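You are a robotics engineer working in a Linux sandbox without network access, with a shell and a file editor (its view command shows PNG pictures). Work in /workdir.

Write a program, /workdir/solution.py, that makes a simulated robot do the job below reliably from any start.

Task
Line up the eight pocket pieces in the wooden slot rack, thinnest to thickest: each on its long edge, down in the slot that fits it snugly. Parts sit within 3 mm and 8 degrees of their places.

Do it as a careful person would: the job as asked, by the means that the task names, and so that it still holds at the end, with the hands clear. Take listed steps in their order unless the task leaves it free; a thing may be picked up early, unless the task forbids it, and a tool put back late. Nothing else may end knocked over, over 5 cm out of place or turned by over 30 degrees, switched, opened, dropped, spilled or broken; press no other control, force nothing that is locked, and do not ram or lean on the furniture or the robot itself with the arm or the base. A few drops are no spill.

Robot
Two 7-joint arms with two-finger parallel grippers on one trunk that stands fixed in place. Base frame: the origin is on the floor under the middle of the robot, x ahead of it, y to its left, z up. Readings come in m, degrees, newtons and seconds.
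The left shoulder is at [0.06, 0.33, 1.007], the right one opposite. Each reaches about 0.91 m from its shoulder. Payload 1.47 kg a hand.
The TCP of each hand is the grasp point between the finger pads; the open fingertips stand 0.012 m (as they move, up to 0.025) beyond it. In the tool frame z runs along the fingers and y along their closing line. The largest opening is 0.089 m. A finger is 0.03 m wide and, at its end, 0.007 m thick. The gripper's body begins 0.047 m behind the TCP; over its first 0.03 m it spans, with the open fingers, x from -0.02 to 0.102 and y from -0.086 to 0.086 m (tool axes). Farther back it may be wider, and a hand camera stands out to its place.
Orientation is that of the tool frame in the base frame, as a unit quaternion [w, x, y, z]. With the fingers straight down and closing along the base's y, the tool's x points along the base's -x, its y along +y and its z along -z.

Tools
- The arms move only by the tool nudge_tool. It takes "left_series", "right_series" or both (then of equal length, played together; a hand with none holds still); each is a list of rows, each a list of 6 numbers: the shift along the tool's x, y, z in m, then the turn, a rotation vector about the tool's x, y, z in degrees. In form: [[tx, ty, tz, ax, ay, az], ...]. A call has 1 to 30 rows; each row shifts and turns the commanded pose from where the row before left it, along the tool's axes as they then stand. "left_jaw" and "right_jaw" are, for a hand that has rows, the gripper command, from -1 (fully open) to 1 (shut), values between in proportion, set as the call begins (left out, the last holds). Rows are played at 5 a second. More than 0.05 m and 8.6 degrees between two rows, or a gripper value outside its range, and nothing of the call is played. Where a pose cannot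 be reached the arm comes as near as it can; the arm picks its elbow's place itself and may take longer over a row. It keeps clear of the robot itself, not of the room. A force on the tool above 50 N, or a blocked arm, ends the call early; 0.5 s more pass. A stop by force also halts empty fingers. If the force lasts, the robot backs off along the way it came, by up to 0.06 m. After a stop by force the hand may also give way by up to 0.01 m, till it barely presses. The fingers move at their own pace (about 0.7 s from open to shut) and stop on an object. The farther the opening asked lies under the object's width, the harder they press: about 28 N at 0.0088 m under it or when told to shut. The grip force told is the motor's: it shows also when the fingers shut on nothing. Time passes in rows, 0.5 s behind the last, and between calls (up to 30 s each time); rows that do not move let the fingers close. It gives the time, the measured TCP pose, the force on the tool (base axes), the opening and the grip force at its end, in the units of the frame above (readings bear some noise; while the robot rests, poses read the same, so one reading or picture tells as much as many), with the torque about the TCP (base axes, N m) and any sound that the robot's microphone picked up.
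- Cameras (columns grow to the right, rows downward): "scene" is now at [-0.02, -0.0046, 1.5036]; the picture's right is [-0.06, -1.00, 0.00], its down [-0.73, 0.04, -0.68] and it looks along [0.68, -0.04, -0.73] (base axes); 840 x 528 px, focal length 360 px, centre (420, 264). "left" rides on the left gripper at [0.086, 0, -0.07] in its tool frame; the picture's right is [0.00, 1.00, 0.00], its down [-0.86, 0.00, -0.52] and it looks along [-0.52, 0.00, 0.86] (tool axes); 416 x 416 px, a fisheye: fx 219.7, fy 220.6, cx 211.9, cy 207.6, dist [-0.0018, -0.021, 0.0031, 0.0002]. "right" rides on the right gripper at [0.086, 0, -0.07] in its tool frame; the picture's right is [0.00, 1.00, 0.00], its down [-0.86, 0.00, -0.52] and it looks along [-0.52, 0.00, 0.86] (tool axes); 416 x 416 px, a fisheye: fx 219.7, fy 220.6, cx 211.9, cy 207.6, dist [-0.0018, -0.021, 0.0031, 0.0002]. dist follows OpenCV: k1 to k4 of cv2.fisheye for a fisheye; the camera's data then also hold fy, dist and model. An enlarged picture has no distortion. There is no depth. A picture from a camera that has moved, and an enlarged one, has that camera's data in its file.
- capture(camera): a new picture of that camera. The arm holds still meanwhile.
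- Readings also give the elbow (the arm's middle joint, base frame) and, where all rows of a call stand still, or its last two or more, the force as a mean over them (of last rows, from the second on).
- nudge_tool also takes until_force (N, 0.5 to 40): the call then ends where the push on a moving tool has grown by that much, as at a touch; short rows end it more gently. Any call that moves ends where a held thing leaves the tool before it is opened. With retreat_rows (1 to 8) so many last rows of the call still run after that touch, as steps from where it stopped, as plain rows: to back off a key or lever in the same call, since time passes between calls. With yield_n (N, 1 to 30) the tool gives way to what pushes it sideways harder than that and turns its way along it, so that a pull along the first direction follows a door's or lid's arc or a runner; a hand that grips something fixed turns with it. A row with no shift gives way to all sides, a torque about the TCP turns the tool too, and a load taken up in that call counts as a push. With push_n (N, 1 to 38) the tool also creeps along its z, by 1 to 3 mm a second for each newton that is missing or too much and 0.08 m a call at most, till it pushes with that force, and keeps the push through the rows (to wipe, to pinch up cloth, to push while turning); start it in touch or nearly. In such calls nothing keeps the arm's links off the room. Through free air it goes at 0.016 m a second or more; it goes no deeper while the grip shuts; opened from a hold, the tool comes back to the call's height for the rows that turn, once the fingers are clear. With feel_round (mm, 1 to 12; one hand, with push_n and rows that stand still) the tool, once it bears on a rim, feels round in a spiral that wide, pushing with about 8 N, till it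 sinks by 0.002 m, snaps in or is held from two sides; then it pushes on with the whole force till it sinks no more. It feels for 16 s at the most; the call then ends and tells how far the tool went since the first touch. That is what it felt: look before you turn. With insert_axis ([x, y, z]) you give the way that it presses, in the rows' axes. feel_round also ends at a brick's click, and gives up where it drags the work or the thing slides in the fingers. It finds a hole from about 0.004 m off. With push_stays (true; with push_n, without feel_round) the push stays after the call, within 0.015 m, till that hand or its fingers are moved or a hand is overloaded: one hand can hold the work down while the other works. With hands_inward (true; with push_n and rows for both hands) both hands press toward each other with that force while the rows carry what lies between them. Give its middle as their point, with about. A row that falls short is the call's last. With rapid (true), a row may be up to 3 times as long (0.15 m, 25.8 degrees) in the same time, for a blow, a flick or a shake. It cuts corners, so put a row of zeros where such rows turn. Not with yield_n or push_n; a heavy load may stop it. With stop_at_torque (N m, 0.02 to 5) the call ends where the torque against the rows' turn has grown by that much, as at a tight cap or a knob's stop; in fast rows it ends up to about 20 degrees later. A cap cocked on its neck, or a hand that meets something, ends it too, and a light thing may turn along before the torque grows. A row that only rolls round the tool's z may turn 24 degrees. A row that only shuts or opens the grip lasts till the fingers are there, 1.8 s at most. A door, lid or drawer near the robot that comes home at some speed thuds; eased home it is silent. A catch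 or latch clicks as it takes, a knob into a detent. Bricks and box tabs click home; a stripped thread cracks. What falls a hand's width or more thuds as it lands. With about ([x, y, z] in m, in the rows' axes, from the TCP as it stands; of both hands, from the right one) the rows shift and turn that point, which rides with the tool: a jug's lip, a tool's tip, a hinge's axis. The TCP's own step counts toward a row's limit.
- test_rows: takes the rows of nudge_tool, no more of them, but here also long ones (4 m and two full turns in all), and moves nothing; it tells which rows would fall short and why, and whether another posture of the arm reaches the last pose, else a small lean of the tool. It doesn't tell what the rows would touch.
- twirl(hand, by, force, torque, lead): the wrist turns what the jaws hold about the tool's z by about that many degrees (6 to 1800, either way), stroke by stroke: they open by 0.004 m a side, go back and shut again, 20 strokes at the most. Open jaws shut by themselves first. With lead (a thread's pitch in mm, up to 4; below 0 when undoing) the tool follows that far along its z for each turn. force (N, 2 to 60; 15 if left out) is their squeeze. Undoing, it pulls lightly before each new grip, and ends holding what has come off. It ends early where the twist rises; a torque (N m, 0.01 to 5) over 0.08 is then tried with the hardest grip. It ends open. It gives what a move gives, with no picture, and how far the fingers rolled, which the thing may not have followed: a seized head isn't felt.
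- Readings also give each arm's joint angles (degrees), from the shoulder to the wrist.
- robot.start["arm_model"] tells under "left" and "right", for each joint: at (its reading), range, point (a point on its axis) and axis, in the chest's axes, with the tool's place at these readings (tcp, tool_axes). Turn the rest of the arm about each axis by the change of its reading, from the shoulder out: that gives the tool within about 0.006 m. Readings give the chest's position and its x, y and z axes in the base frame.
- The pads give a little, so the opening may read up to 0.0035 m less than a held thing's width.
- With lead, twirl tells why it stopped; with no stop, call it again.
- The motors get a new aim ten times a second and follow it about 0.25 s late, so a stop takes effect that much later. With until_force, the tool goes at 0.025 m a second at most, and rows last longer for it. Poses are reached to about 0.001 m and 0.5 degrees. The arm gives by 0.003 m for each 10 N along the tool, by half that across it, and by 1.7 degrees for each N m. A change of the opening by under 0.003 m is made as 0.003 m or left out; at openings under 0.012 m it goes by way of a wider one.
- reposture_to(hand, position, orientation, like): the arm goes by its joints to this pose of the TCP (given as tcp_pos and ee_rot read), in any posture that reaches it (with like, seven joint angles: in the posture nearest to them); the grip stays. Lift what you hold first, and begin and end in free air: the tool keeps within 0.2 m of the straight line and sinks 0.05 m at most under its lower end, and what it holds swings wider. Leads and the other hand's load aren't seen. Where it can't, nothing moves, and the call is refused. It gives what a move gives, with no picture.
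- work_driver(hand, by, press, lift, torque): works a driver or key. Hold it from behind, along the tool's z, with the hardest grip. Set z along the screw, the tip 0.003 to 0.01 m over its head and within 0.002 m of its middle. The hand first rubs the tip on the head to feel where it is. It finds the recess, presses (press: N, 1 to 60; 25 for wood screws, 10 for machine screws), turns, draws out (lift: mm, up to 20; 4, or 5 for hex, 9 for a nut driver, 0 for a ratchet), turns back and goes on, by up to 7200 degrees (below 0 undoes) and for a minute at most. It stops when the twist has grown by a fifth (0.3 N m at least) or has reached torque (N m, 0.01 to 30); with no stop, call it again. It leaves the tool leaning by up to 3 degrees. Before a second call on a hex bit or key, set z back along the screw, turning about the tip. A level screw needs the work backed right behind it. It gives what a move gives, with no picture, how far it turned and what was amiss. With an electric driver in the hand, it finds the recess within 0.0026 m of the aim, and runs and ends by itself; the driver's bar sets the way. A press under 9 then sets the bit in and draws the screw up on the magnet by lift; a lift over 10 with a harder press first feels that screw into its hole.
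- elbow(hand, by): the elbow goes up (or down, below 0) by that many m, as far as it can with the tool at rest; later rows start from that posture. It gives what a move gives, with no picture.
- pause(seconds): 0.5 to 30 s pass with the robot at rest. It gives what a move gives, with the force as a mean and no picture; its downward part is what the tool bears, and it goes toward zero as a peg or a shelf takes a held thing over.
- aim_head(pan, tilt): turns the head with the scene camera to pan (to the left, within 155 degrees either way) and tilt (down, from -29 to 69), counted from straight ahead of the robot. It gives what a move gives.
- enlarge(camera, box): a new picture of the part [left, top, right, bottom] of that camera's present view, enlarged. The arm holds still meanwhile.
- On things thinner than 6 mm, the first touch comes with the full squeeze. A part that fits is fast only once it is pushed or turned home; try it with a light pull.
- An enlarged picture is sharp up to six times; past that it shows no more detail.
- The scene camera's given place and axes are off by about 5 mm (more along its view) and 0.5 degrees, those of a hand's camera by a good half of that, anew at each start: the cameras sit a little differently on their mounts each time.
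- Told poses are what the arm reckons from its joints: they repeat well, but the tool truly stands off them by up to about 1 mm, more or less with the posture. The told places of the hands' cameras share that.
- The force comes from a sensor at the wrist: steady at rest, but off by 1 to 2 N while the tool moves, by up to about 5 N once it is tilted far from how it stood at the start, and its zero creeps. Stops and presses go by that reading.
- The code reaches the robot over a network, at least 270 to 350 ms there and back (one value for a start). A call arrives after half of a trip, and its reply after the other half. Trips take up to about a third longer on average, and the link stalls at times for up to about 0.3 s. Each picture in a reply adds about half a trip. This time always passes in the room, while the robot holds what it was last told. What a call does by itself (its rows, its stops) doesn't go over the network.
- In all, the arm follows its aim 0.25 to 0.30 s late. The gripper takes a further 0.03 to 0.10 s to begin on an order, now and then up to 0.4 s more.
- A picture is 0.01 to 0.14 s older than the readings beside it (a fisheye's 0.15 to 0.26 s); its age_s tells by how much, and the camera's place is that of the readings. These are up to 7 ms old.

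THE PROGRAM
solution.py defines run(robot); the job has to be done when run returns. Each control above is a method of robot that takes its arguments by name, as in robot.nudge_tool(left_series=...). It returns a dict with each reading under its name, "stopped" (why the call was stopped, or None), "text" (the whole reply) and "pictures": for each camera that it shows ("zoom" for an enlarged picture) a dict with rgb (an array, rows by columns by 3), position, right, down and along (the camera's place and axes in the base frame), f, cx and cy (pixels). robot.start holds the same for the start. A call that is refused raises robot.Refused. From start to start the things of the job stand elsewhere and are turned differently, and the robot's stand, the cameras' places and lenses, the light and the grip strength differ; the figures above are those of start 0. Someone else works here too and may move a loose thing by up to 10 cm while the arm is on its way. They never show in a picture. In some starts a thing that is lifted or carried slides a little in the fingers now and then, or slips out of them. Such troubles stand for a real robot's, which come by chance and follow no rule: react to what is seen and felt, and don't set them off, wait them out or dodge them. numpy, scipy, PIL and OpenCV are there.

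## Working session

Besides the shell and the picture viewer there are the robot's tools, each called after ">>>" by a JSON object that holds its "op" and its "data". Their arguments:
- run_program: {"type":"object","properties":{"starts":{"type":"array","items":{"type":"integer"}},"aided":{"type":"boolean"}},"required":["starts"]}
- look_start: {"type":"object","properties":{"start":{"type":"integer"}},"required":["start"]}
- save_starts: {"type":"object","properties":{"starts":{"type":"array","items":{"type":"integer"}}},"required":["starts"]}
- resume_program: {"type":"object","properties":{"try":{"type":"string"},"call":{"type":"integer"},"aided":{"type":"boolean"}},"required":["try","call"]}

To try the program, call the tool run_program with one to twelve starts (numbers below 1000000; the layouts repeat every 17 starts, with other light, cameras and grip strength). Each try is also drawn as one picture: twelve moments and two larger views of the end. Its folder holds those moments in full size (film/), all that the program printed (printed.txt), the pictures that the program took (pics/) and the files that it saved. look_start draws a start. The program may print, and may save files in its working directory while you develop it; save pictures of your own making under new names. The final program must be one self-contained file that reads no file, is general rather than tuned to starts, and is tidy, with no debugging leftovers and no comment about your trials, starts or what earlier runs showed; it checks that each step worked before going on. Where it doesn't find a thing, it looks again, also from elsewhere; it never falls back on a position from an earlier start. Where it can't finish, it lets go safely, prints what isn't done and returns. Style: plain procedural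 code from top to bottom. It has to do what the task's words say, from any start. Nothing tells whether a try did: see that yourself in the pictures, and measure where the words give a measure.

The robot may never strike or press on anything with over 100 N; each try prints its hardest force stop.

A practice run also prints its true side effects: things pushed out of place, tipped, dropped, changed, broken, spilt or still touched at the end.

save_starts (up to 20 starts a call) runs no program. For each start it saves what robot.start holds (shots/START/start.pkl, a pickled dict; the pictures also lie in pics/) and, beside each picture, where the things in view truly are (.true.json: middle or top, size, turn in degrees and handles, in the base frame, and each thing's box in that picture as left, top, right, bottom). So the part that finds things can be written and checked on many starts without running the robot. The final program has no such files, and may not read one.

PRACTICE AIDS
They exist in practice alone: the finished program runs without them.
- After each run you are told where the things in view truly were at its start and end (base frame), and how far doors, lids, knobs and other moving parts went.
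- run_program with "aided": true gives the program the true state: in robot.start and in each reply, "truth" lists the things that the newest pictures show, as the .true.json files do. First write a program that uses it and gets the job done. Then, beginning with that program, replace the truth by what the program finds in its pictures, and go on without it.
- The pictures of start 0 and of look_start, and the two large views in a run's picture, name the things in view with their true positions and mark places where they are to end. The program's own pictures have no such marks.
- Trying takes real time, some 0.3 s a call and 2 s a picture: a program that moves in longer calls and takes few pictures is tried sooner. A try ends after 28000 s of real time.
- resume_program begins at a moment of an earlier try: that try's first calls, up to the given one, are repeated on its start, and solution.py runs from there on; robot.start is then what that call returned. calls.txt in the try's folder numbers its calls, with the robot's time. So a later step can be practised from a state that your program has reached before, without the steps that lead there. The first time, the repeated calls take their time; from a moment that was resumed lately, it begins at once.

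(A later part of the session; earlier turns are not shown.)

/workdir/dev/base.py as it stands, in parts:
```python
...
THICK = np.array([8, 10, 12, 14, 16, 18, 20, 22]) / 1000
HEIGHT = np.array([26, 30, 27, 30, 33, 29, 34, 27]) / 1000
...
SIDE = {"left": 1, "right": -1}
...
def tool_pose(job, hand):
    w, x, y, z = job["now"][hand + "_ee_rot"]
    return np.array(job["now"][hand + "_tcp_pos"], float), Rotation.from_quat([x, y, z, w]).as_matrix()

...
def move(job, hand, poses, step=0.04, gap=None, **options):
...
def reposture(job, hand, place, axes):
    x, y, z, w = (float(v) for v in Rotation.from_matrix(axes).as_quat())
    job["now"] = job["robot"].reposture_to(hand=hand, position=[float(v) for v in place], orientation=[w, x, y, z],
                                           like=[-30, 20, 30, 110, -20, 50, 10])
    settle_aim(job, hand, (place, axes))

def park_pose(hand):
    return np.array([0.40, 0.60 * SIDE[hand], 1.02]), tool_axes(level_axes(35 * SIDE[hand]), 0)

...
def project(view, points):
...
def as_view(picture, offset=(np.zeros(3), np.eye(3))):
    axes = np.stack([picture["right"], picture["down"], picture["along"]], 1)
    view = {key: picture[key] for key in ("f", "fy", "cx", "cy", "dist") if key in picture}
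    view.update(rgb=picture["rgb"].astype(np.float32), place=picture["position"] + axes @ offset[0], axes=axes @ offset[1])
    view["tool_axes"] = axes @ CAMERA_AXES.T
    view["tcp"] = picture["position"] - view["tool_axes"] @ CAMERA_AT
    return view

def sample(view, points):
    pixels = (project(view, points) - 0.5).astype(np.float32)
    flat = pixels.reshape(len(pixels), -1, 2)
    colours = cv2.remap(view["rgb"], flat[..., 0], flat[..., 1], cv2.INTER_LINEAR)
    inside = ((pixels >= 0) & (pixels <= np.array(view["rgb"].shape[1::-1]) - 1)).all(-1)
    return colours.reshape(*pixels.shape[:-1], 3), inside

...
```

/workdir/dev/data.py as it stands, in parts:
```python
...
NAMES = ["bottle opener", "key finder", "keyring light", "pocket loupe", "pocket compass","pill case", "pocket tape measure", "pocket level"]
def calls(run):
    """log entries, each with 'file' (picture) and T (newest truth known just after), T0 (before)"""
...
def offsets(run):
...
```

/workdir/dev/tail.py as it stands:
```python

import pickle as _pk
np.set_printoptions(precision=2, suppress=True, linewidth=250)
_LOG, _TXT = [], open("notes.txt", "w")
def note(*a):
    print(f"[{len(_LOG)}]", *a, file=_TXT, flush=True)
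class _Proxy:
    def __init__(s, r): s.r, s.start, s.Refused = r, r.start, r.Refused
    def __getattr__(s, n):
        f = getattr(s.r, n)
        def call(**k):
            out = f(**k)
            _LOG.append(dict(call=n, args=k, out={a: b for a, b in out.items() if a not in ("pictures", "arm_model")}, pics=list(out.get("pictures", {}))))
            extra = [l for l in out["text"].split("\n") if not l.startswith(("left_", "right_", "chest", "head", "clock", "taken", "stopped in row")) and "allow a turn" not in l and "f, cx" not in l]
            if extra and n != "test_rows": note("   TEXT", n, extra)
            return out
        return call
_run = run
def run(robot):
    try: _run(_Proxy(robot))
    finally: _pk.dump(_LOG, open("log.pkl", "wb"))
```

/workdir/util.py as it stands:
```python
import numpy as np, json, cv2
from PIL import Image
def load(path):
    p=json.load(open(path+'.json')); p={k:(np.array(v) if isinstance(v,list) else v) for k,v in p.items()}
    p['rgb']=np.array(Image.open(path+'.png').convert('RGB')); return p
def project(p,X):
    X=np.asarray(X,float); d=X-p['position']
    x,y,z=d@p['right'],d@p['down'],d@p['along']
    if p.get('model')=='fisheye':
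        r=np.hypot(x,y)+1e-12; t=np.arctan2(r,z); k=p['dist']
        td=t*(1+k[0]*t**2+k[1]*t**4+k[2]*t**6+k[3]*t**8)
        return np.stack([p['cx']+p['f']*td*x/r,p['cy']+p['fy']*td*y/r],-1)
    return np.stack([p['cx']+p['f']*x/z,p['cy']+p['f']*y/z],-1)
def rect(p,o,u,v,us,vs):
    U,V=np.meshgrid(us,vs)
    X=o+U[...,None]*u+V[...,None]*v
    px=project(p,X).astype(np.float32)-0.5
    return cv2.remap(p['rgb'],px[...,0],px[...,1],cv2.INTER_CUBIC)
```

>>> {"op": "run_program", "data": {"starts": [34,35,36,37,38,39,42,45], "aided": true}}

```text
start 34: the program ran to its end; ended at 174 s after 96 calls; force stops 0; side effects: none; picture: runs/009_start34/film.png
truly, at the start (base frame, m): slot rack middle [0.663, 0.053, 0.778], turned -81.0 degrees; bottle opener middle [0.646, -0.308, 0.781], turned -83.0 degrees; key finder middle [0.749, 0.365, 0.783], turned -94.0 degrees; keyring light middle [0.738, -0.221, 0.781], turned 81.0 degrees; pocket loupe middle [0.661, 0.272, 0.783], turned -78.0 degrees; pocket compass middle [0.659, 0.362, 0.784], turned 96.0 degrees; pill case middle [0.736, -0.311, 0.782], turned -100.0 degrees; pocket tape measure middle [0.648, -0.218, 0.785], turned -88.0 degrees; pocket level middle [0.751, 0.275, 0.781], turned -92.0 degrees
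truly, at the end (base frame, m): slot rack middle [0.663, 0.053, 0.778], turned -81.0 degrees; bottle opener middle [0.655, -0.04, 0.804], turned -40.0 degrees; key finder middle [0.722, 0.235, 0.773], turned -112.0 degrees; keyring light middle [0.716, -0.141, 0.766], turned -68.0 degrees; pocket loupe middle [0.666, 0.12, 0.801], turned 93.0 degrees; pocket compass middle [0.658, 0.255, 0.784], turned 66.0 degrees; pill case middle [0.732, -0.43, 0.769], turned -118.0 degrees; pocket tape measure middle [0.683, -0.096, 0.8], turned 93.0 degrees; pocket level middle [0.796, 0.121, 0.771], turned -138.0 degrees
truly, parts that move: lifting lever turns from 0 (shut) to 38 (open) degrees: -0 at the start, -0 to -0 on the way, -0 at the end; gauge plunger slides from 0 (shut) to 30 (open) mm: -0 at the start, -0 to -0 on the way, -0 at the end; caliper slider slides from 0 (shut) to 150 (open) mm: -0 at the start, -0 to -0 on the way, -0 at the end

start 35: the program ran to its end; ended at 170 s after 96 calls; force stops 0; side effects: none; picture: runs/009_start35/film.png
truly, at the start (base frame, m): slot rack middle [0.542, -0.04, 0.778], turned 77.0 degrees; bottle opener middle [0.498, -0.355, 0.781], turned -81.0 degrees; key finder middle [0.603, 0.317, 0.783], turned -107.0 degrees; keyring light middle [0.585, -0.262, 0.781], turned 83.0 degrees; pocket loupe middle [0.497, 0.246, 0.783], turned -91.0 degrees; pocket compass middle [0.515, 0.334, 0.784], turned 83.0 degrees; pill case middle [0.588, -0.352, 0.782], turned -98.0 degrees; pocket tape measure middle [0.495, -0.265, 0.785], turned -86.0 degrees; pocket level middle [0.586, 0.229, 0.781], turned -105.0 degrees; line-up parts board middle [0.55, 0.281, 0.764], turned -101.0 degrees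; line-up parts board middle [0.541, -0.308, 0.764], turned -89.0 degrees
truly, at the end (base frame, m): slot rack middle [0.542, -0.04, 0.778], turned 77.0 degrees; bottle opener middle [0.501, -0.317, 0.772], turned -94.0 degrees; key finder middle [0.568, 0.164, 0.775], turned -117.0 degrees; keyring light middle [0.58, -0.222, 0.781], turned 93.0 degrees; pocket loupe middle [0.508, 0.211, 0.783], turned -117.0 degrees; pocket compass middle [0.511, 0.12, 0.768], turned -46.0 degrees; pill case middle [0.575, -0.347, 0.777], turned -93.0 degrees; pocket tape measure middle [0.548, -0.018, 0.803], turned 90.0 degrees; pocket level middle [0.54, 0.102, 0.804], turned -85.0 degrees; line-up parts board middle [0.541, -0.308, 0.764], turned -89.0 degrees; capsule cap middle [0.72, -0.447, 0.802], turned -90.0 degrees; yellow fob light middle [0.717, -0.489, 0.768], turned -29.0 degrees; fob light button middle [0.726, -0.494, 0.773], slid to -0.0 (shut 0.0, open 0.002); pill capsule middle [0.72, -0.447, 0.782], turned -90.0 degrees; digital caliper middle [0.732, 0.641, 0.763], turned -88.0 degrees; line-up parts board middle [0.55, 0.281, 0.764], turned -101.0 degrees
truly, parts that move: caliper slider slides from 0 (shut) to 150 (open) mm: -0 at the start, -0 to -0 on the way, -0 at the end; fob light button slides from 0 (shut) to 2 (open) mm: -0 at the start, -0 to -0 on the way, -0 at the end; lifting lever turns from 0 (shut) to 38 (open) degrees: -0 at the start, -0 to -0 on the way, -0 at the end; gauge plunger slides from 0 (shut) to 30 (open) mm: -0 at the start, -0 to -0 on the way, -0 at the end

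start 36: the program ran to its end; ended at 161 s after 96 calls; force stops 0; side effects: none; picture: runs/009_start36/film.png
truly, at the start (base frame, m): slot rack middle [0.531, 0.006, 0.775], turned 109.0 degrees; bottle opener middle [0.517, -0.373, 0.781], turned -75.0 degrees; key finder middle [0.594, 0.378, 0.783], turned -103.0 degrees; keyring light middle [0.595, -0.273, 0.781], turned 89.0 degrees; pocket loupe middle [0.494, 0.299, 0.783], turned -87.0 degrees; pocket compass middle [0.504, 0.389, 0.784], turned 87.0 degrees; pill case middle [0.606, -0.362, 0.782], turned -92.0 degrees; pocket tape measure middle [0.506, -0.283, 0.785], turned -80.0 degrees; pocket level middle [0.583, 0.289, 0.781], turned -101.0 degrees; line-up parts board middle [0.544, 0.339, 0.764], turned -97.0 degrees; line-up parts board middle [0.556, -0.323, 0.764], turned -83.0 degrees
truly, at the end (base frame, m): slot rack middle [0.531, 0.006, 0.775], turned 109.0 degrees; bottle opener middle [0.51, -0.215, 0.768], turned 97.0 degrees; key finder middle [0.543, 0.232, 0.771], turned 83.0 degrees; keyring light middle [0.609, -0.211, 0.772], turned 97.0 degrees; pocket loupe middle [0.504, 0.206, 0.767], turned -38.0 degrees; pocket compass middle [0.514, 0.3, 0.784], turned 56.0 degrees; pill case middle [0.515, -0.013, 0.804], turned -99.0 degrees; pocket tape measure middle [0.497, -0.263, 0.778], turned -163.0 degrees; pocket level middle [0.577, 0.197, 0.773], turned 79.0 degrees; line-up parts board middle [0.544, 0.339, 0.764], turned -97.0 degrees; line-up parts board middle [0.556, -0.323, 0.764], turned -83.0 degrees; capsule cap middle [0.72, -0.447, 0.802], turned -90.0 degrees; yellow fob light middle [0.717, -0.489, 0.768], turned -29.0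 degrees; fob light button middle [0.726, -0.494, 0.773], slid to -0.0 (shut 0.0, open 0.002); pill capsule middle [0.72, -0.447, 0.782], turned -90.0 degrees; digital caliper middle [0.732, 0.641, 0.763], turned -88.0 degrees
truly, parts that move: caliper slider slides from 0 (shut) to 150 (open) mm: -0 at the start, -0 to -0 on the way, -0 at the end; fob light button slides from 0 (shut) to 2 (open) mm: -0 at the start, -0 to -0 on the way, -0 at the end; contact arm turns from 0 (shut) to 78 (open) degrees: -0 at the start, -0 to -0 on the way, -0 at the end; lifting lever turns from 0 (shut) to 38 (open) degrees: -0 at the start, -0 to -0 on the way, -0 at the end; gauge plunger slides from 0 (shut) to 30 (open) mm: -0 at the start, -0 to -0 on the way, -0 at the end

start 37: the program ran to its end; ended at 167 s after 96 calls; force stops 0; side effects: none; picture: runs/009_start37/film.png
truly, at the start (base frame, m): slot rack middle [0.6, 0.103, 0.775], turned -93.0 degrees; bottle opener middle [0.506, -0.234, 0.781], turned -81.0 degrees; key finder middle [0.606, 0.492, 0.783], turned -97.0 degrees; keyring light middle [0.595, -0.142, 0.781], turned 83.0 degrees; pocket loupe middle [0.514, 0.404, 0.783], turned -81.0 degrees; pocket compass middle [0.516, 0.494, 0.784], turned 93.0 degrees; pill case middle [0.596, -0.232, 0.782], turned -98.0 degrees; pocket tape measure middle [0.505, -0.144, 0.785], turned -86.0 degrees; pocket level middle [0.604, 0.402, 0.781], turned -95.0 degrees; line-up parts board middle [0.551, -0.188, 0.764], turned -89.0 degrees; line-up parts board middle [0.56, 0.448, 0.764], turned -91.0 degrees; steel carabiner middle [0.719, -0.279, 0.767], turned -82.0 degrees; capsule cap middle [0.72, -0.347, 0.802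], turned -90.0 degrees
truly, at the end (base frame, m): slot rack middle [0.6, 0.103, 0.775], turned -93.0 degrees; bottle opener middle [0.587, -0.044, 0.796], turned -93.0 degrees; key finder middle [0.552, 0.322, 0.765], turned 35.0 degrees; keyring light middle [0.589, -0.003, 0.796], turned 118.0 degrees; pocket loupe middle [0.485, 0.287, 0.767], turned 83.0 degrees; pocket compass middle [0.577, 0.239, 0.798], turned 28.0 degrees; pill case middle [0.617, -0.182, 0.777], turned 105.0 degrees; pocket tape measure middle [0.482, -0.058, 0.77], turned 22.0 degrees; pocket level middle [0.622, 0.321, 0.778], turned -26.0 degrees; line-up parts board middle [0.56, 0.448, 0.764], turned -91.0 degrees
truly, parts that move: scale power key slides from 0 (shut) to 2 (open) mm: -0 at the start, -0 to -0 on the way, -0 at the end; tare key slides from 0 (shut) to 2 (open) mm: -0 at the start, -0 to -0 on the way, -0 at the end; contact arm turns from 0 (shut) to 78 (open) degrees: -0 at the start, -0 to -0 on the way, -0 at the end; lifting lever turns from 0 (shut) to 38 (open) degrees: -0 at the start, -0 to -0 on the way, -0 at the end; gauge plunger slides from 0 (shut) to 30 (open) mm: -0 at the start, -0 to -0 on the way, -0 at the end; caliper slider slides from 0 (shut) to 150 (open) mm: -0 at the start, -0 to -0 on the way, -0 at the end

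start 38: the program ran to its end; ended at 171 s after 96 calls; force stops 0; side effects: none; picture: runs/009_start38/film.png
truly, at the start (base frame, m): slot rack middle [0.661, 0.037, 0.775], turned -93.0 degrees; bottle opener middle [0.565, -0.295, 0.781], turned -82.0 degrees; key finder middle [0.654, 0.394, 0.783], turned -99.0 degrees; keyring light middle [0.655, -0.205, 0.781], turned 82.0 degrees; pocket loupe middle [0.559, 0.309, 0.783], turned -83.0 degrees; pocket compass middle [0.564, 0.399, 0.784], turned 91.0 degrees; pill case middle [0.655, -0.295, 0.782], turned -99.0 degrees; pocket tape measure middle [0.565, -0.205, 0.785], turned -87.0 degrees; pocket level middle [0.649, 0.304, 0.781], turned -97.0 degrees; line-up parts board middle [0.61, -0.25, 0.764], turned -90.0 degrees
truly, at the end (base frame, m): slot rack middle [0.661, 0.037, 0.775], turned -93.0 degrees; bottle opener middle [0.568, -0.308, 0.772], turned -22.0 degrees; key finder middle [0.642, 0.228, 0.765], turned 21.0 degrees; keyring light middle [0.681, -0.069, 0.803], turned 84.0 degrees; pocket loupe middle [0.673, 0.16, 0.797], turned -50.0 degrees; pocket compass middle [0.601, 0.23, 0.775], turned 0.0 degrees; pill case middle [0.68, -0.112, 0.799], turned -26.0 degrees; pocket tape measure middle [0.646, -0.027, 0.807], turned -87.0 degrees; pocket level middle [0.765, 0.357, 0.772], turned 92.0 degrees; line-up parts board middle [0.606, 0.352, 0.764], turned -93.0 degrees
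truly, parts that move: lifting lever turns from 0 (shut) to 38 (open) degrees: -0 at the start, -0 to -0 on the way, -0 at the end; gauge plunger slides from 0 (shut) to 30 (open) mm: -0 at the start, -0 to -0 on the way, -0 at the end; tare key slides from 0 (shut) to 2 (open) mm: -0 at the start, -0 to -0 on the way, -0 at the end

start 39: the program ran to its end; ended at 175 s after 96 calls; force stops 0; side effects: none; picture: runs/009_start39/film.png
truly, at the start (base frame, m): slot rack middle [0.697, 0.026, 0.778], turned -96.0 degrees; bottle opener middle [0.64, -0.289, 0.781], turned -82.0 degrees; key finder middle [0.762, 0.427, 0.783], turned -95.0 degrees; keyring light middle [0.729, -0.198, 0.781], turned 82.0 degrees; pocket loupe middle [0.673, 0.336, 0.783], turned -79.0 degrees; pocket compass middle [0.672, 0.426, 0.784], turned 95.0 degrees; pill case middle [0.73, -0.288, 0.782], turned -99.0 degrees; pocket tape measure middle [0.639, -0.199, 0.785], turned -87.0 degrees; pocket level middle [0.763, 0.337, 0.781], turned -93.0 degrees; line-up parts board middle [0.717, 0.382, 0.764], turned -89.0 degrees
truly, at the end (base frame, m): slot rack middle [0.697, 0.026, 0.778], turned -96.0 degrees; bottle opener middle [0.657, -0.175, 0.772], turned -107.0 degrees; key finder middle [0.779, 0.273, 0.775], turned -99.0 degrees; keyring light middle [0.718, -0.028, 0.807], turned 97.0 degrees; pocket loupe middle [0.673, 0.326, 0.783], turned -85.0 degrees; pocket compass middle [0.708, 0.23, 0.768], turned 139.0 degrees; pill case middle [0.71, -0.053, 0.803], turned 89.0 degrees; pocket tape measure middle [0.653, -0.236, 0.785], turned 96.0 degrees; pocket level middle [0.725, 0.054, 0.806], turned -73.0 degrees
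truly, parts that move: contact arm turns from 0 (shut) to 78 (open) degrees: -0 at the start, -0 to -0 on the way, -0 at the end; lifting lever turns from 0 (shut) to 38 (open) degrees: -0 at the start, -0 to -0 on the way, -0 at the end; gauge plunger slides from 0 (shut) to 30 (open) mm: -0 at the start, -0 to -0 on the way, -0 at the end; caliper slider slides from 0 (shut) to 150 (open) mm: -0 at the start, -0 to -0 on the way, -0 at the end

start 42: the program ran to its end; ended at 164 s after 96 calls; force stops 0; side effects: none; picture: runs/009_start42/film.png
truly, at the start (base frame, m): slot rack middle [0.651, -0.044, 0.775], turned -63.0 degrees; bottle opener middle [0.607, -0.42, 0.781], turned -81.0 degrees; key finder middle [0.711, 0.309, 0.783], turned -103.0 degrees; keyring light middle [0.694, -0.327, 0.781], turned 83.0 degrees; pocket loupe middle [0.611, 0.23, 0.783], turned -87.0 degrees; pocket compass middle [0.621, 0.32, 0.784], turned 87.0 degrees; pill case middle [0.697, -0.417, 0.782], turned -98.0 degrees; pocket tape measure middle [0.605, -0.33, 0.785], turned -86.0 degrees; pocket level middle [0.7, 0.22, 0.781], turned -101.0 degrees; line-up parts board middle [0.661, 0.27, 0.764], turned -97.0 degrees
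truly, at the end (base frame, m): slot rack middle [0.651, -0.044, 0.775], turned -63.0 degrees; bottle opener middle [0.612, -0.262, 0.769], turned 91.0 degrees; key finder middle [0.682, 0.283, 0.783], turned -158.0 degrees; keyring light middle [0.691, -0.302, 0.774], turned -94.0 degrees; pocket loupe middle [0.632, 0.138, 0.775], turned -87.0 degrees; pocket compass middle [0.639, 0.068, 0.806], turned 80.0 degrees; pill case middle [0.686, -0.264, 0.774], turned 91.0 degrees; pocket tape measure middle [0.586, -0.362, 0.778], turned 40.0 degrees; pocket level middle [0.709, 0.042, 0.773], turned 162.0 degrees; line-up parts board middle [0.651, -0.374, 0.764], turned -89.0 degrees
truly, parts that move: lifting lever turns from 0 (shut) to 38 (open) degrees: -0 at the start, -0 to -0 on the way, -0 at the end; caliper slider slides from 0 (shut) to 150 (open) mm: -0 at the start, -0 to -0 on the way, -0 at the end

start 45: the program ran to its end; ended at 174 s after 96 calls; force stops 0; side effects: none; picture: runs/009_start45/film.png
truly, at the start (base frame, m): slot rack middle [0.591, -0.063, 0.775], turned 94.0 degrees; bottle opener middle [0.561, -0.407, 0.781], turned -76.0 degrees; key finder middle [0.659, 0.329, 0.783], turned -92.0 degrees; keyring light middle [0.641, -0.308, 0.781], turned 88.0 degrees; pocket loupe middle [0.575, 0.234, 0.783], turned -76.0 degrees; pocket compass middle [0.569, 0.324, 0.784], turned 98.0 degrees; pill case middle [0.651, -0.398, 0.782], turned -93.0 degrees; pocket tape measure middle [0.552, -0.318, 0.785], turned -81.0 degrees; pocket level middle [0.665, 0.24, 0.781], turned -90.0 degrees; line-up parts board middle [0.601, -0.358, 0.764], turned -84.0 degrees
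truly, at the end (base frame, m): slot rack middle [0.591, -0.063, 0.775], turned 94.0 degrees; bottle opener middle [0.535, -0.273, 0.772], turned -96.0 degrees; key finder middle [0.583, -0.055, 0.792], turned -86.0 degrees; keyring light middle [0.639, -0.247, 0.772], turned -84.0 degrees; pocket loupe middle [0.594, 0.027, 0.8], turned -86.0 degrees; pocket compass middle [0.592, -0.084, 0.798], turned -157.0 degrees; pill case middle [0.63, -0.348, 0.777], turned -108.0 degrees; pocket tape measure middle [0.584, -0.123, 0.807], turned -100.0 degrees; pocket level middle [0.599, -0.01, 0.801], turned -108.0 degrees; line-up parts board middle [0.601, -0.358, 0.764], turned -84.0 degrees; capsule cap middle [0.77, -0.497, 0.802], turned -90.0 degrees
truly, parts that move: contact arm turns from 0 (shut) to 78 (open) degrees: -0 at the start, -0 to -0 on the way, -0 at the end; lifting lever turns from 0 (shut) to 38 (open) degrees: -0 at the start, -0 to -0 on the way, -0 at the end; caliper slider slides from 0 (shut) to 150 (open) mm: -0 at the start, -0 to -0 on the way, -0 at the end; gauge plunger slides from 0 (shut) to 30 (open) mm: -0 at the start, -0 to -0 on the way, -0 at the end; carabiner gate turns from 0 (shut) to 32 (open) degrees: -0 at the start, -0 to -0 on the way, -0 at the end
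```

```bash
cd /workdir && python3 - <<'E'
import sys; sys.path[:0]=['/workdir/dev']
from data import *
from PIL import Image,ImageDraw
runs=sorted(glob.glob('/workdir/runs/009_*'))
S=220
W=Image.new('RGB',(8*S,len(runs)*S))
for k,r in enumerate(runs):
    L=calls(r); P=[l for l in L if l['call']=='enlarge' and l['args']['camera']!='scene'][2:]
    for l,i in zip(P,[1,3,4,7,0,2,5,6]):
        im=Image.open(l['file']+'.png').resize((S,S),Image.LANCZOS); t=L[l['n']]['T'][NAMES[i]]
        ImageDraw.Draw(im).text((3,3),f"{r[-2:]} z{t['centre'][2]} tilt{t['tilt']}",fill=(0,255,0))
        W.paste(im,(i*S,k*S))
W.save('/workdir/pics/m.png')
E
```

```text
(no output)
```

View /workdir/pics/m.png

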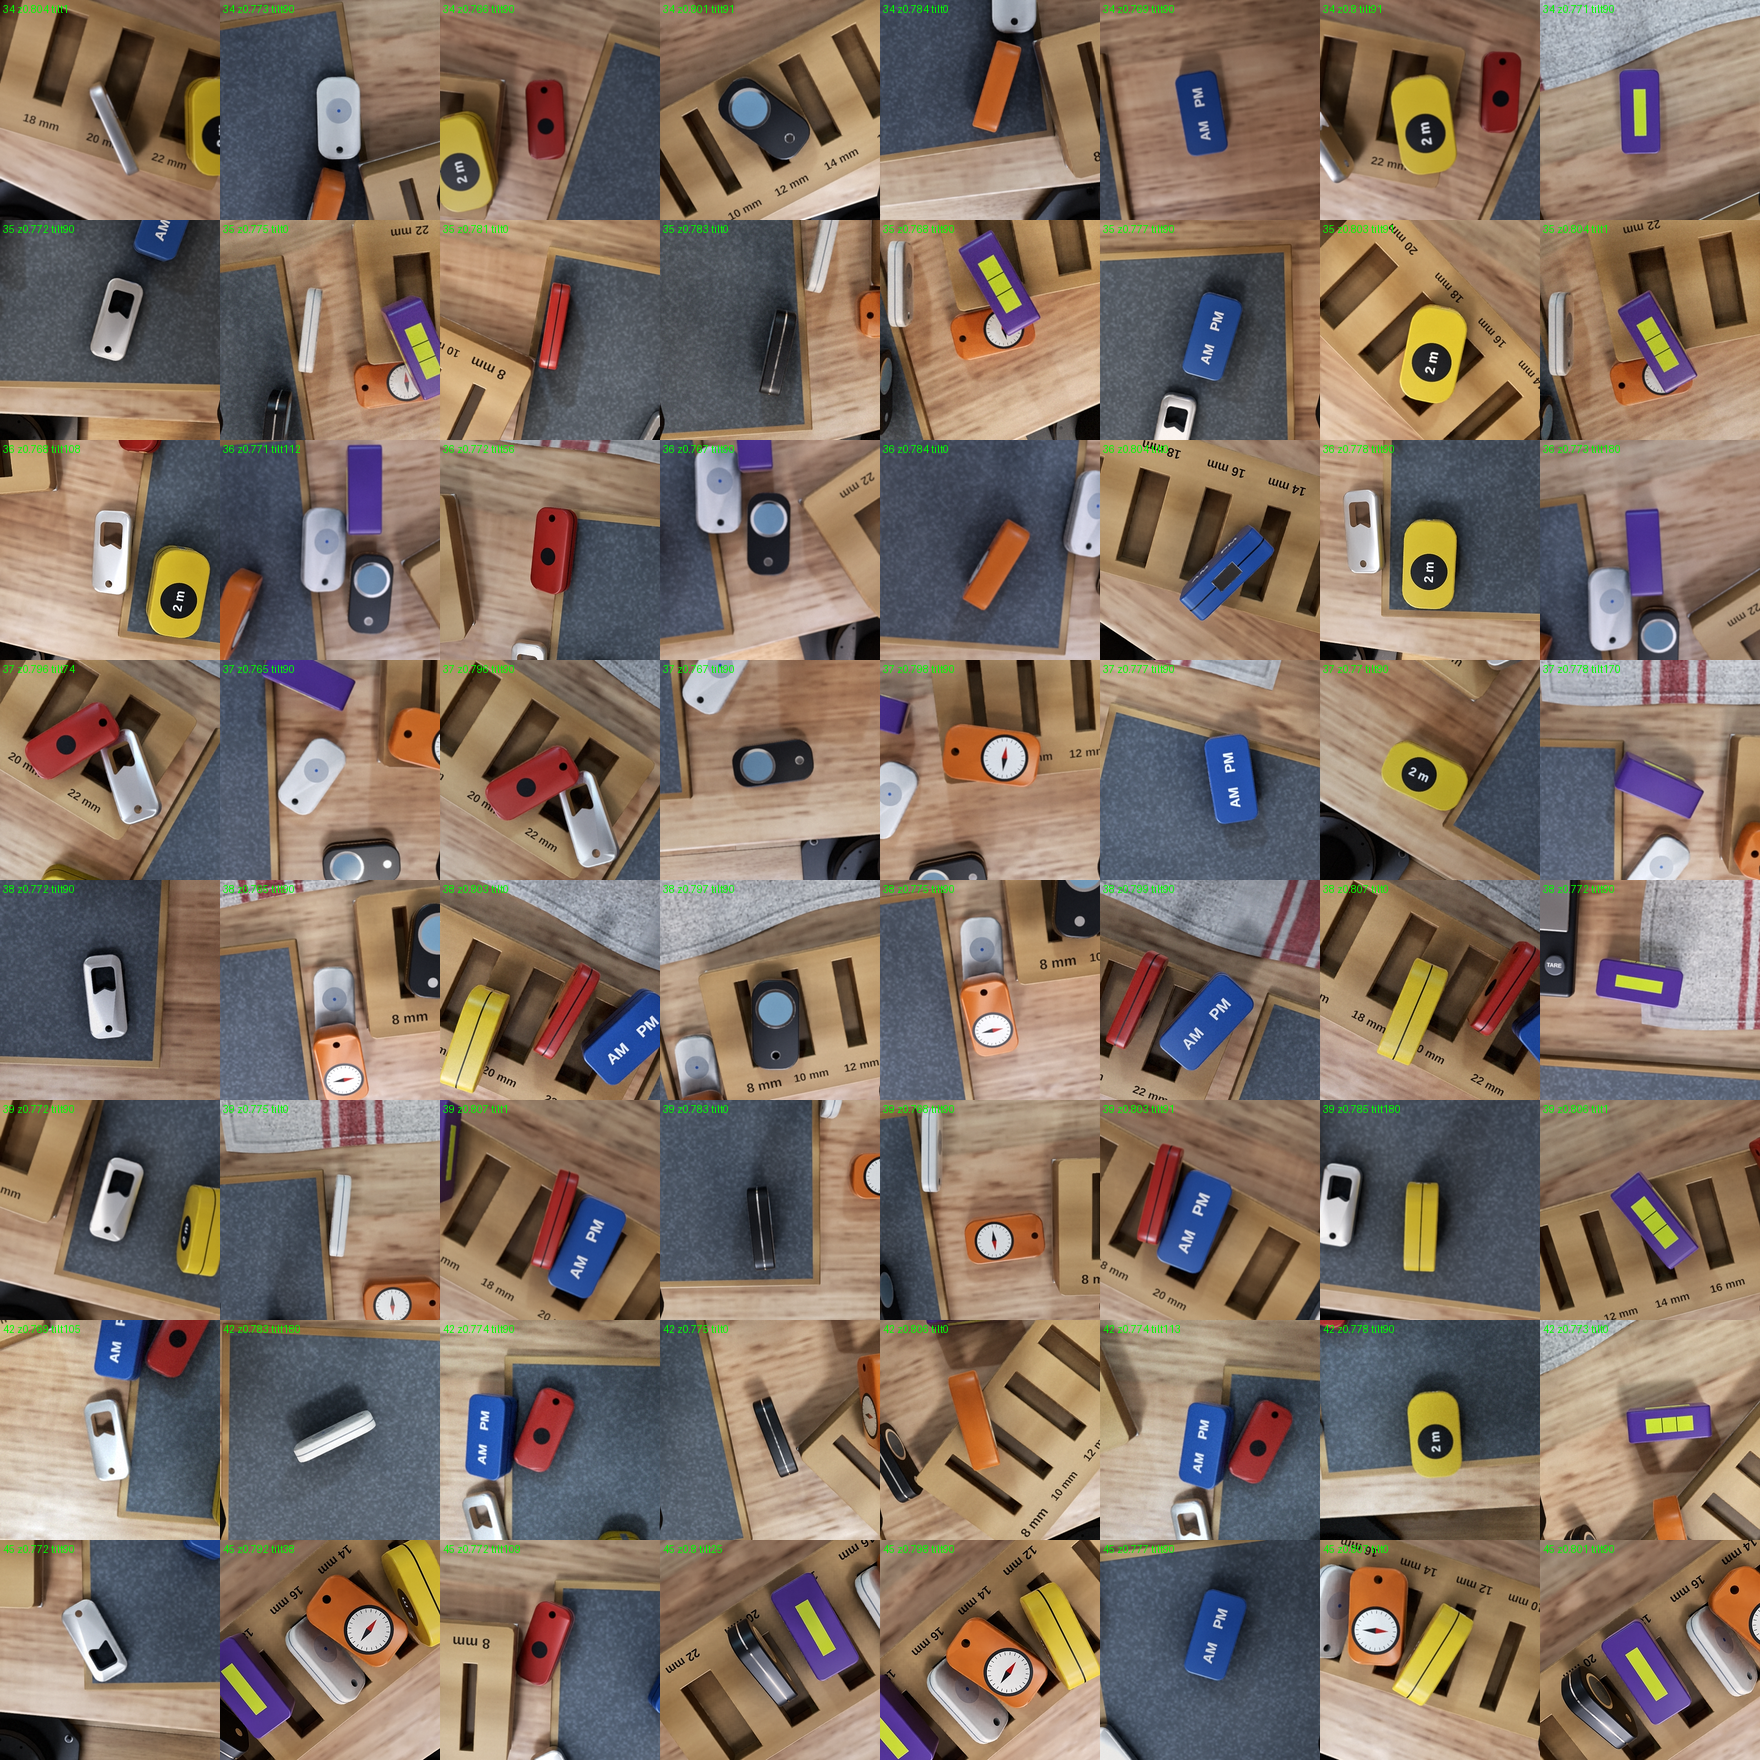

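```bash
cd /workdir && cat >> dev/data.py <<'E'
def dropped():
    out=[]
    for r in sorted(glob.glob('/workdir/runs/009_*')):
        L=calls(r); P=[l for l in L if l['call']=='enlarge' and l['args']['camera']!='scene'][2:]
        for l,i in zip(P,[1,3,4,7,0,2,5,6]):
            out.append(dict(run=r,kind='drop',hand=l['args']['camera'],i=i,file=l['file'],T=L[l['n']]['T'],n=l['n']))
    return out
def true_pose(t):
    from scipy.spatial.transform import Rotation as R
    return np.array(t['centre']), R.from_euler('z',t['yaw']+90,degrees=True).as_matrix()@R.from_euler('x',90*(abs(t['tilt']-90)<45),degrees=True).as_matrix()
E
cat > dev/t3.py <<'E'
import sys,time; sys.path[:0]=['/workdir/dev']
from data import *
exec(open('/workdir/dev/base.py').read()); exec(open('/workdir/dev/see.py').read())
np.set_printoptions(precision=2,suppress=True,linewidth=200)
E=dropped()
from PIL import Image
ims=[]
for i in range(8):
    for e in E:
        t=e['T'][NAMES[i]]
        if e['i']==i and t['tilt']==90:
            v=as_view(load(e['file']),offsets(e['run'])[e['hand']]); c,A=true_pose(t)
            g=c+[0,0,THICK[i]/2]+np.stack(np.meshgrid(np.arange(-35,35.1,.125),np.arange(-22,22.1,.125)),-1)@np.stack([A[:,0],A[:,2]])/1000
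            im=sample(v,g)[0].astype(np.uint8).copy()
            for sx in(-1,1):
                cv2.line(im,(280+sx*232,0),(280+sx*232,352),(0,255,0)); y=int(176+sx*HEIGHT[i]*4000); cv2.line(im,(0,y),(560,y),(0,255,0))
            ims.append((i,im,t['yaw']))
W=Image.new('RGB',(4*440,4*277))
for i in range(8):
    for k,(j,im,y) in enumerate([m for m in ims if m[0]==i][:2]): W.paste(Image.fromarray(im).resize((440,277)),(((i%2)*2+k)*440,(i//2)*277))
W.save('/workdir/pics/m.png')
E
python3 dev/t3.py
```

```text
(no output)
```

View /workdir/pics/m.png

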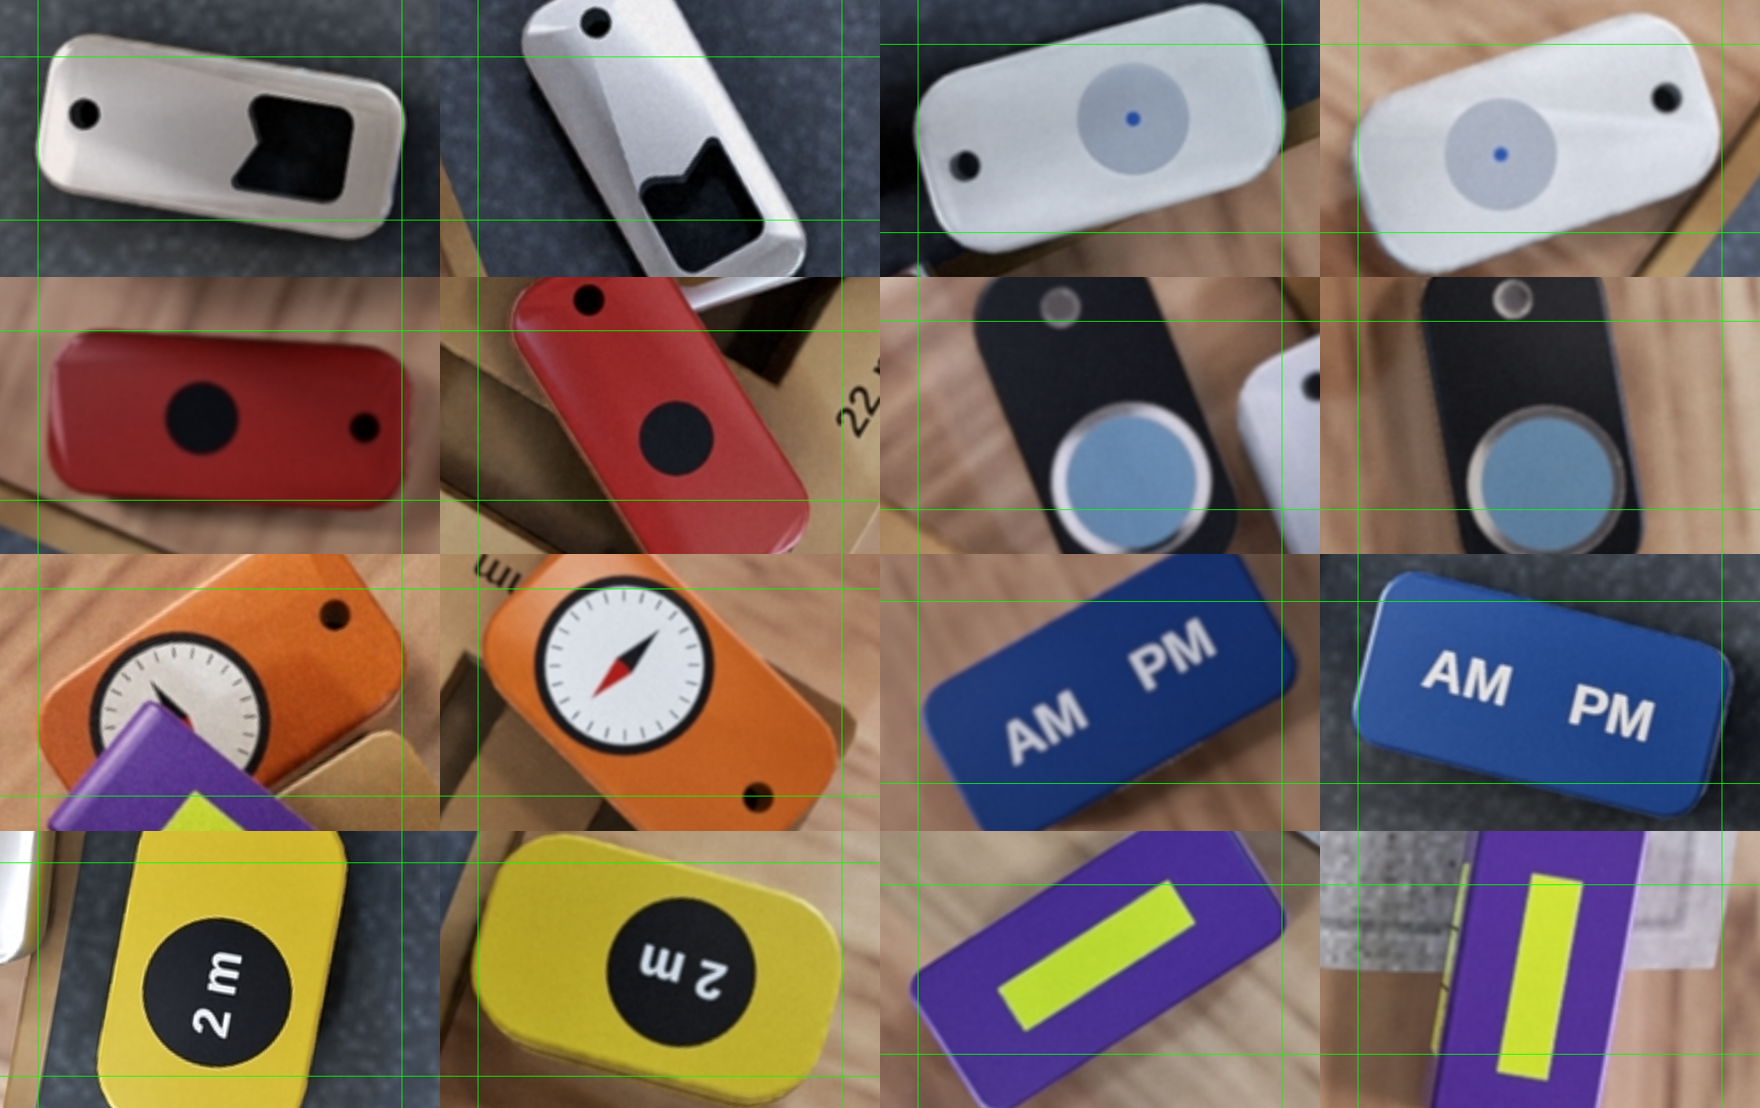

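```bash
cd /workdir && cat > dev/exp3.py <<'E'

def run(robot):
    job = dict(robot=robot, now=robot.start, T={}, aim={}, offset={h: (np.zeros(3), np.eye(3)) for h in SIDE},
               lens={h: as_view(robot.start["pictures"][h]) for h in SIDE})
    for hand in SIDE: reposture(job, hand, *park_pose(hand))
    robot.aim_head(pan=0, tilt=45); sc = as_view(robot.capture(camera="scene")["pictures"]["scene"])
    d = sc["axes"][:, 2]; p = sc["place"] + 0.72 * d + [0, -0.1, 0]
    z = np.array([0, -1.0, 0])
    for x in (-sc["axes"][:, 1], -d):
        x = x - z * (x @ z); x /= np.linalg.norm(x)
        R = np.stack([x, np.cross(z, x), z], 1)
        move(job, "left", [(p, R)], gap=0.058)
        px = project(sc, p + np.array([[a, 0, b] for a in (-0.13, 0.13) for b in (-0.33, 0.04)]) @ np.stack([-sc["axes"][:, 1], d, z]))
        robot.enlarge(camera="scene", box=[int(v) for v in np.r_[px.min(0), px.max(0)]]); job["now"] = robot.pause(seconds=0.5)
E
cat dev/base.py dev/exp3.py dev/tail.py > solution.py
```

```text
(no output)
```

>>> {"op": "run_program", "data": {"starts": [34], "aided": true}}

```text
start 34: the program ran to its end; ended at 25 s after 10 calls; force stops 0; side effects: none; picture: runs/010_start34/film.png
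truly, at the start (base frame, m): slot rack middle [0.663, 0.053, 0.778], turned -81.0 degrees; bottle opener middle [0.646, -0.308, 0.781], turned -83.0 degrees; key finder middle [0.749, 0.365, 0.783], turned -94.0 degrees; keyring light middle [0.738, -0.221, 0.781], turned 81.0 degrees; pocket loupe middle [0.661, 0.272, 0.783], turned -78.0 degrees; pocket compass middle [0.659, 0.362, 0.784], turned 96.0 degrees; pill case middle [0.736, -0.311, 0.782], turned -100.0 degrees; pocket tape measure middle [0.648, -0.218, 0.785], turned -88.0 degrees; pocket level middle [0.751, 0.275, 0.781], turned -92.0 degrees
truly, at the end (base frame, m): slot rack middle [0.663, 0.053, 0.778], turned -81.0 degrees; bottle opener middle [0.646, -0.308, 0.781], turned -83.0 degrees; key finder middle [0.749, 0.365, 0.783], turned -94.0 degrees; keyring light middle [0.738, -0.221, 0.781], turned 81.0 degrees; pocket loupe middle [0.661, 0.272, 0.783], turned -78.0 degrees; pocket compass middle [0.659, 0.362, 0.784], turned 96.0 degrees; pill case middle [0.736, -0.311, 0.782], turned -100.0 degrees; pocket tape measure middle [0.648, -0.218, 0.785], turned -88.0 degrees; pocket level middle [0.751, 0.275, 0.781], turned -92.0 degrees; line-up parts board middle [0.692, -0.265, 0.764], turned -91.0 degrees
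```

```bash
cd /workdir && python3 - <<'E'
import sys; sys.path[:0]=['/workdir/dev']
from data import *
exec(open('/workdir/dev/base.py').read())
from PIL import Image
L=calls('runs/010_start34'); ims=[]
for l in L:
    if l['call']=='enlarge':
        v=as_view(load(l['file'])); p,R=tool_pose({'now':L[l['n']]['out']},'left')
        a=0 if not ims else 1
        g=p+np.stack(np.meshgrid(np.arange(-350,50,.25),np.arange(120,-120,-.25)),-1)@np.stack([R[:,2],R[:,a]])/1000
        im=sample(v,g)[0].astype(np.uint8).copy()
        for z in range(-350,50,50): cv2.line(im,((z+350)*4,0),((z+350)*4,960),(0,255,0)); cv2.putText(im,str(z),((z+350)*4,15),0,.6,(0,255,0),2)
        for x in range(-100,101,20): cv2.line(im,(0,(120-x)*4),(1600,(120-x)*4),(0,255,0) if x else (255,0,0)); cv2.putText(im,str(x),(1550,(120-x)*4),0,.6,(0,255,0),2)
        ims.append(im); print(p,R)
Image.fromarray(np.vstack(ims)).resize((1200,1440)).save('pics/m.png')
E
```

```text
[ 0.4908 -0.099   0.9972] [[ 0.71151266 -0.70266231  0.00392549]
 [ 0.00392549 -0.00161161 -0.999991  ]
 [ 0.70266231  0.71152167  0.00161161]]
[ 0.4903 -0.1005  0.9969] [[-0.70521481 -0.70898288 -0.00391703]
 [ 0.00391703  0.0016286  -0.999991  ]
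 [ 0.70898288 -0.70522381  0.0016286 ]]
```

View /workdir/pics/m.png

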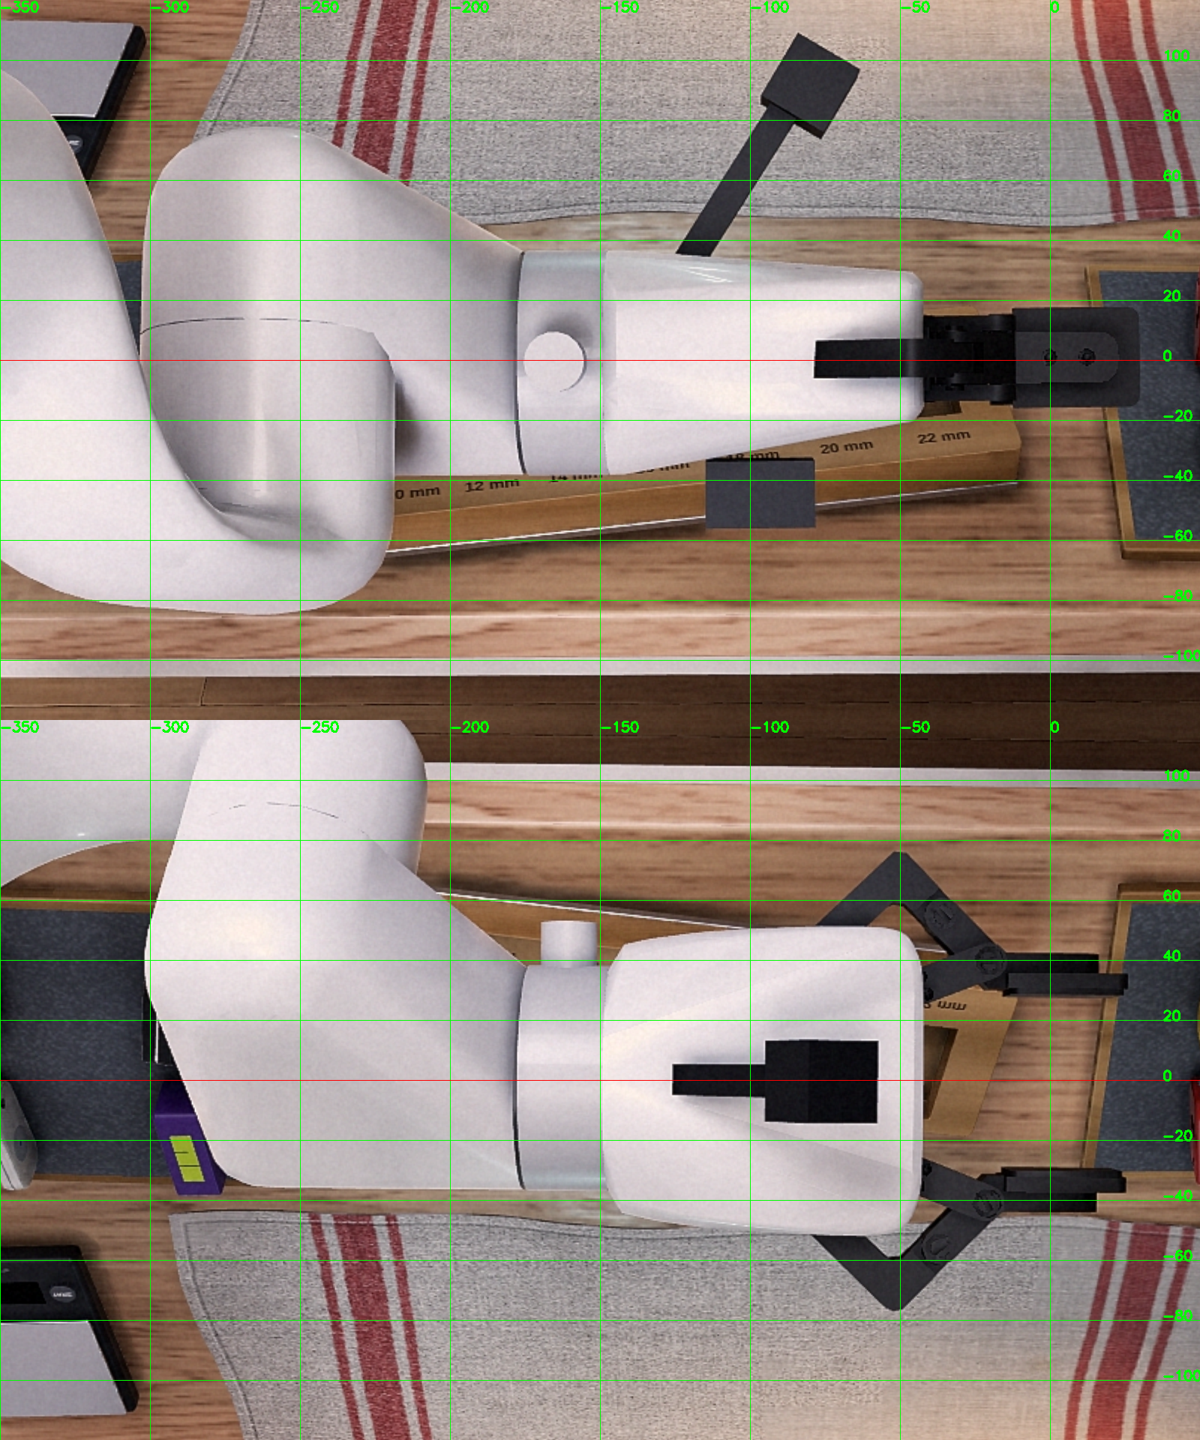

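```bash
cd /workdir && ls runs/010_start34/film runs/010_start34/pics | head -40; python3 - <<'E'
from PIL import Image
import glob
f=sorted(glob.glob('/workdir/runs/010_start34/film/*'))
ims=[Image.open(x).convert('RGB') for x in (f[5],f[8],f[-1])]+[Image.open('/workdir/start0/pics/000_scene.png').convert('RGB')]
W=Image.new('RGB',(1600,1100))
for k,im in enumerate(ims):
    im.thumbnail((800,550)); W.paste(im,((k%2)*800,(k//2)*550))
W.save('/workdir/pics/m.png')
E
```

```text
runs/010_start34/film:
00_0s.png
01_0s.png
02_8s.png
03_8s.png
04_9s.png
05_9s.png
06_15s.png
07_15s.png
08_23s.png
09_23s.png
10_25s.png
11_25s.png

runs/010_start34/pics:
000_left.json
000_left.png
000_right.json
000_right.png
000_scene.json
000_scene.png
005_scene.json
005_scene.png
008_zoom.json
008_zoom.png
012_zoom.json
012_zoom.png
```

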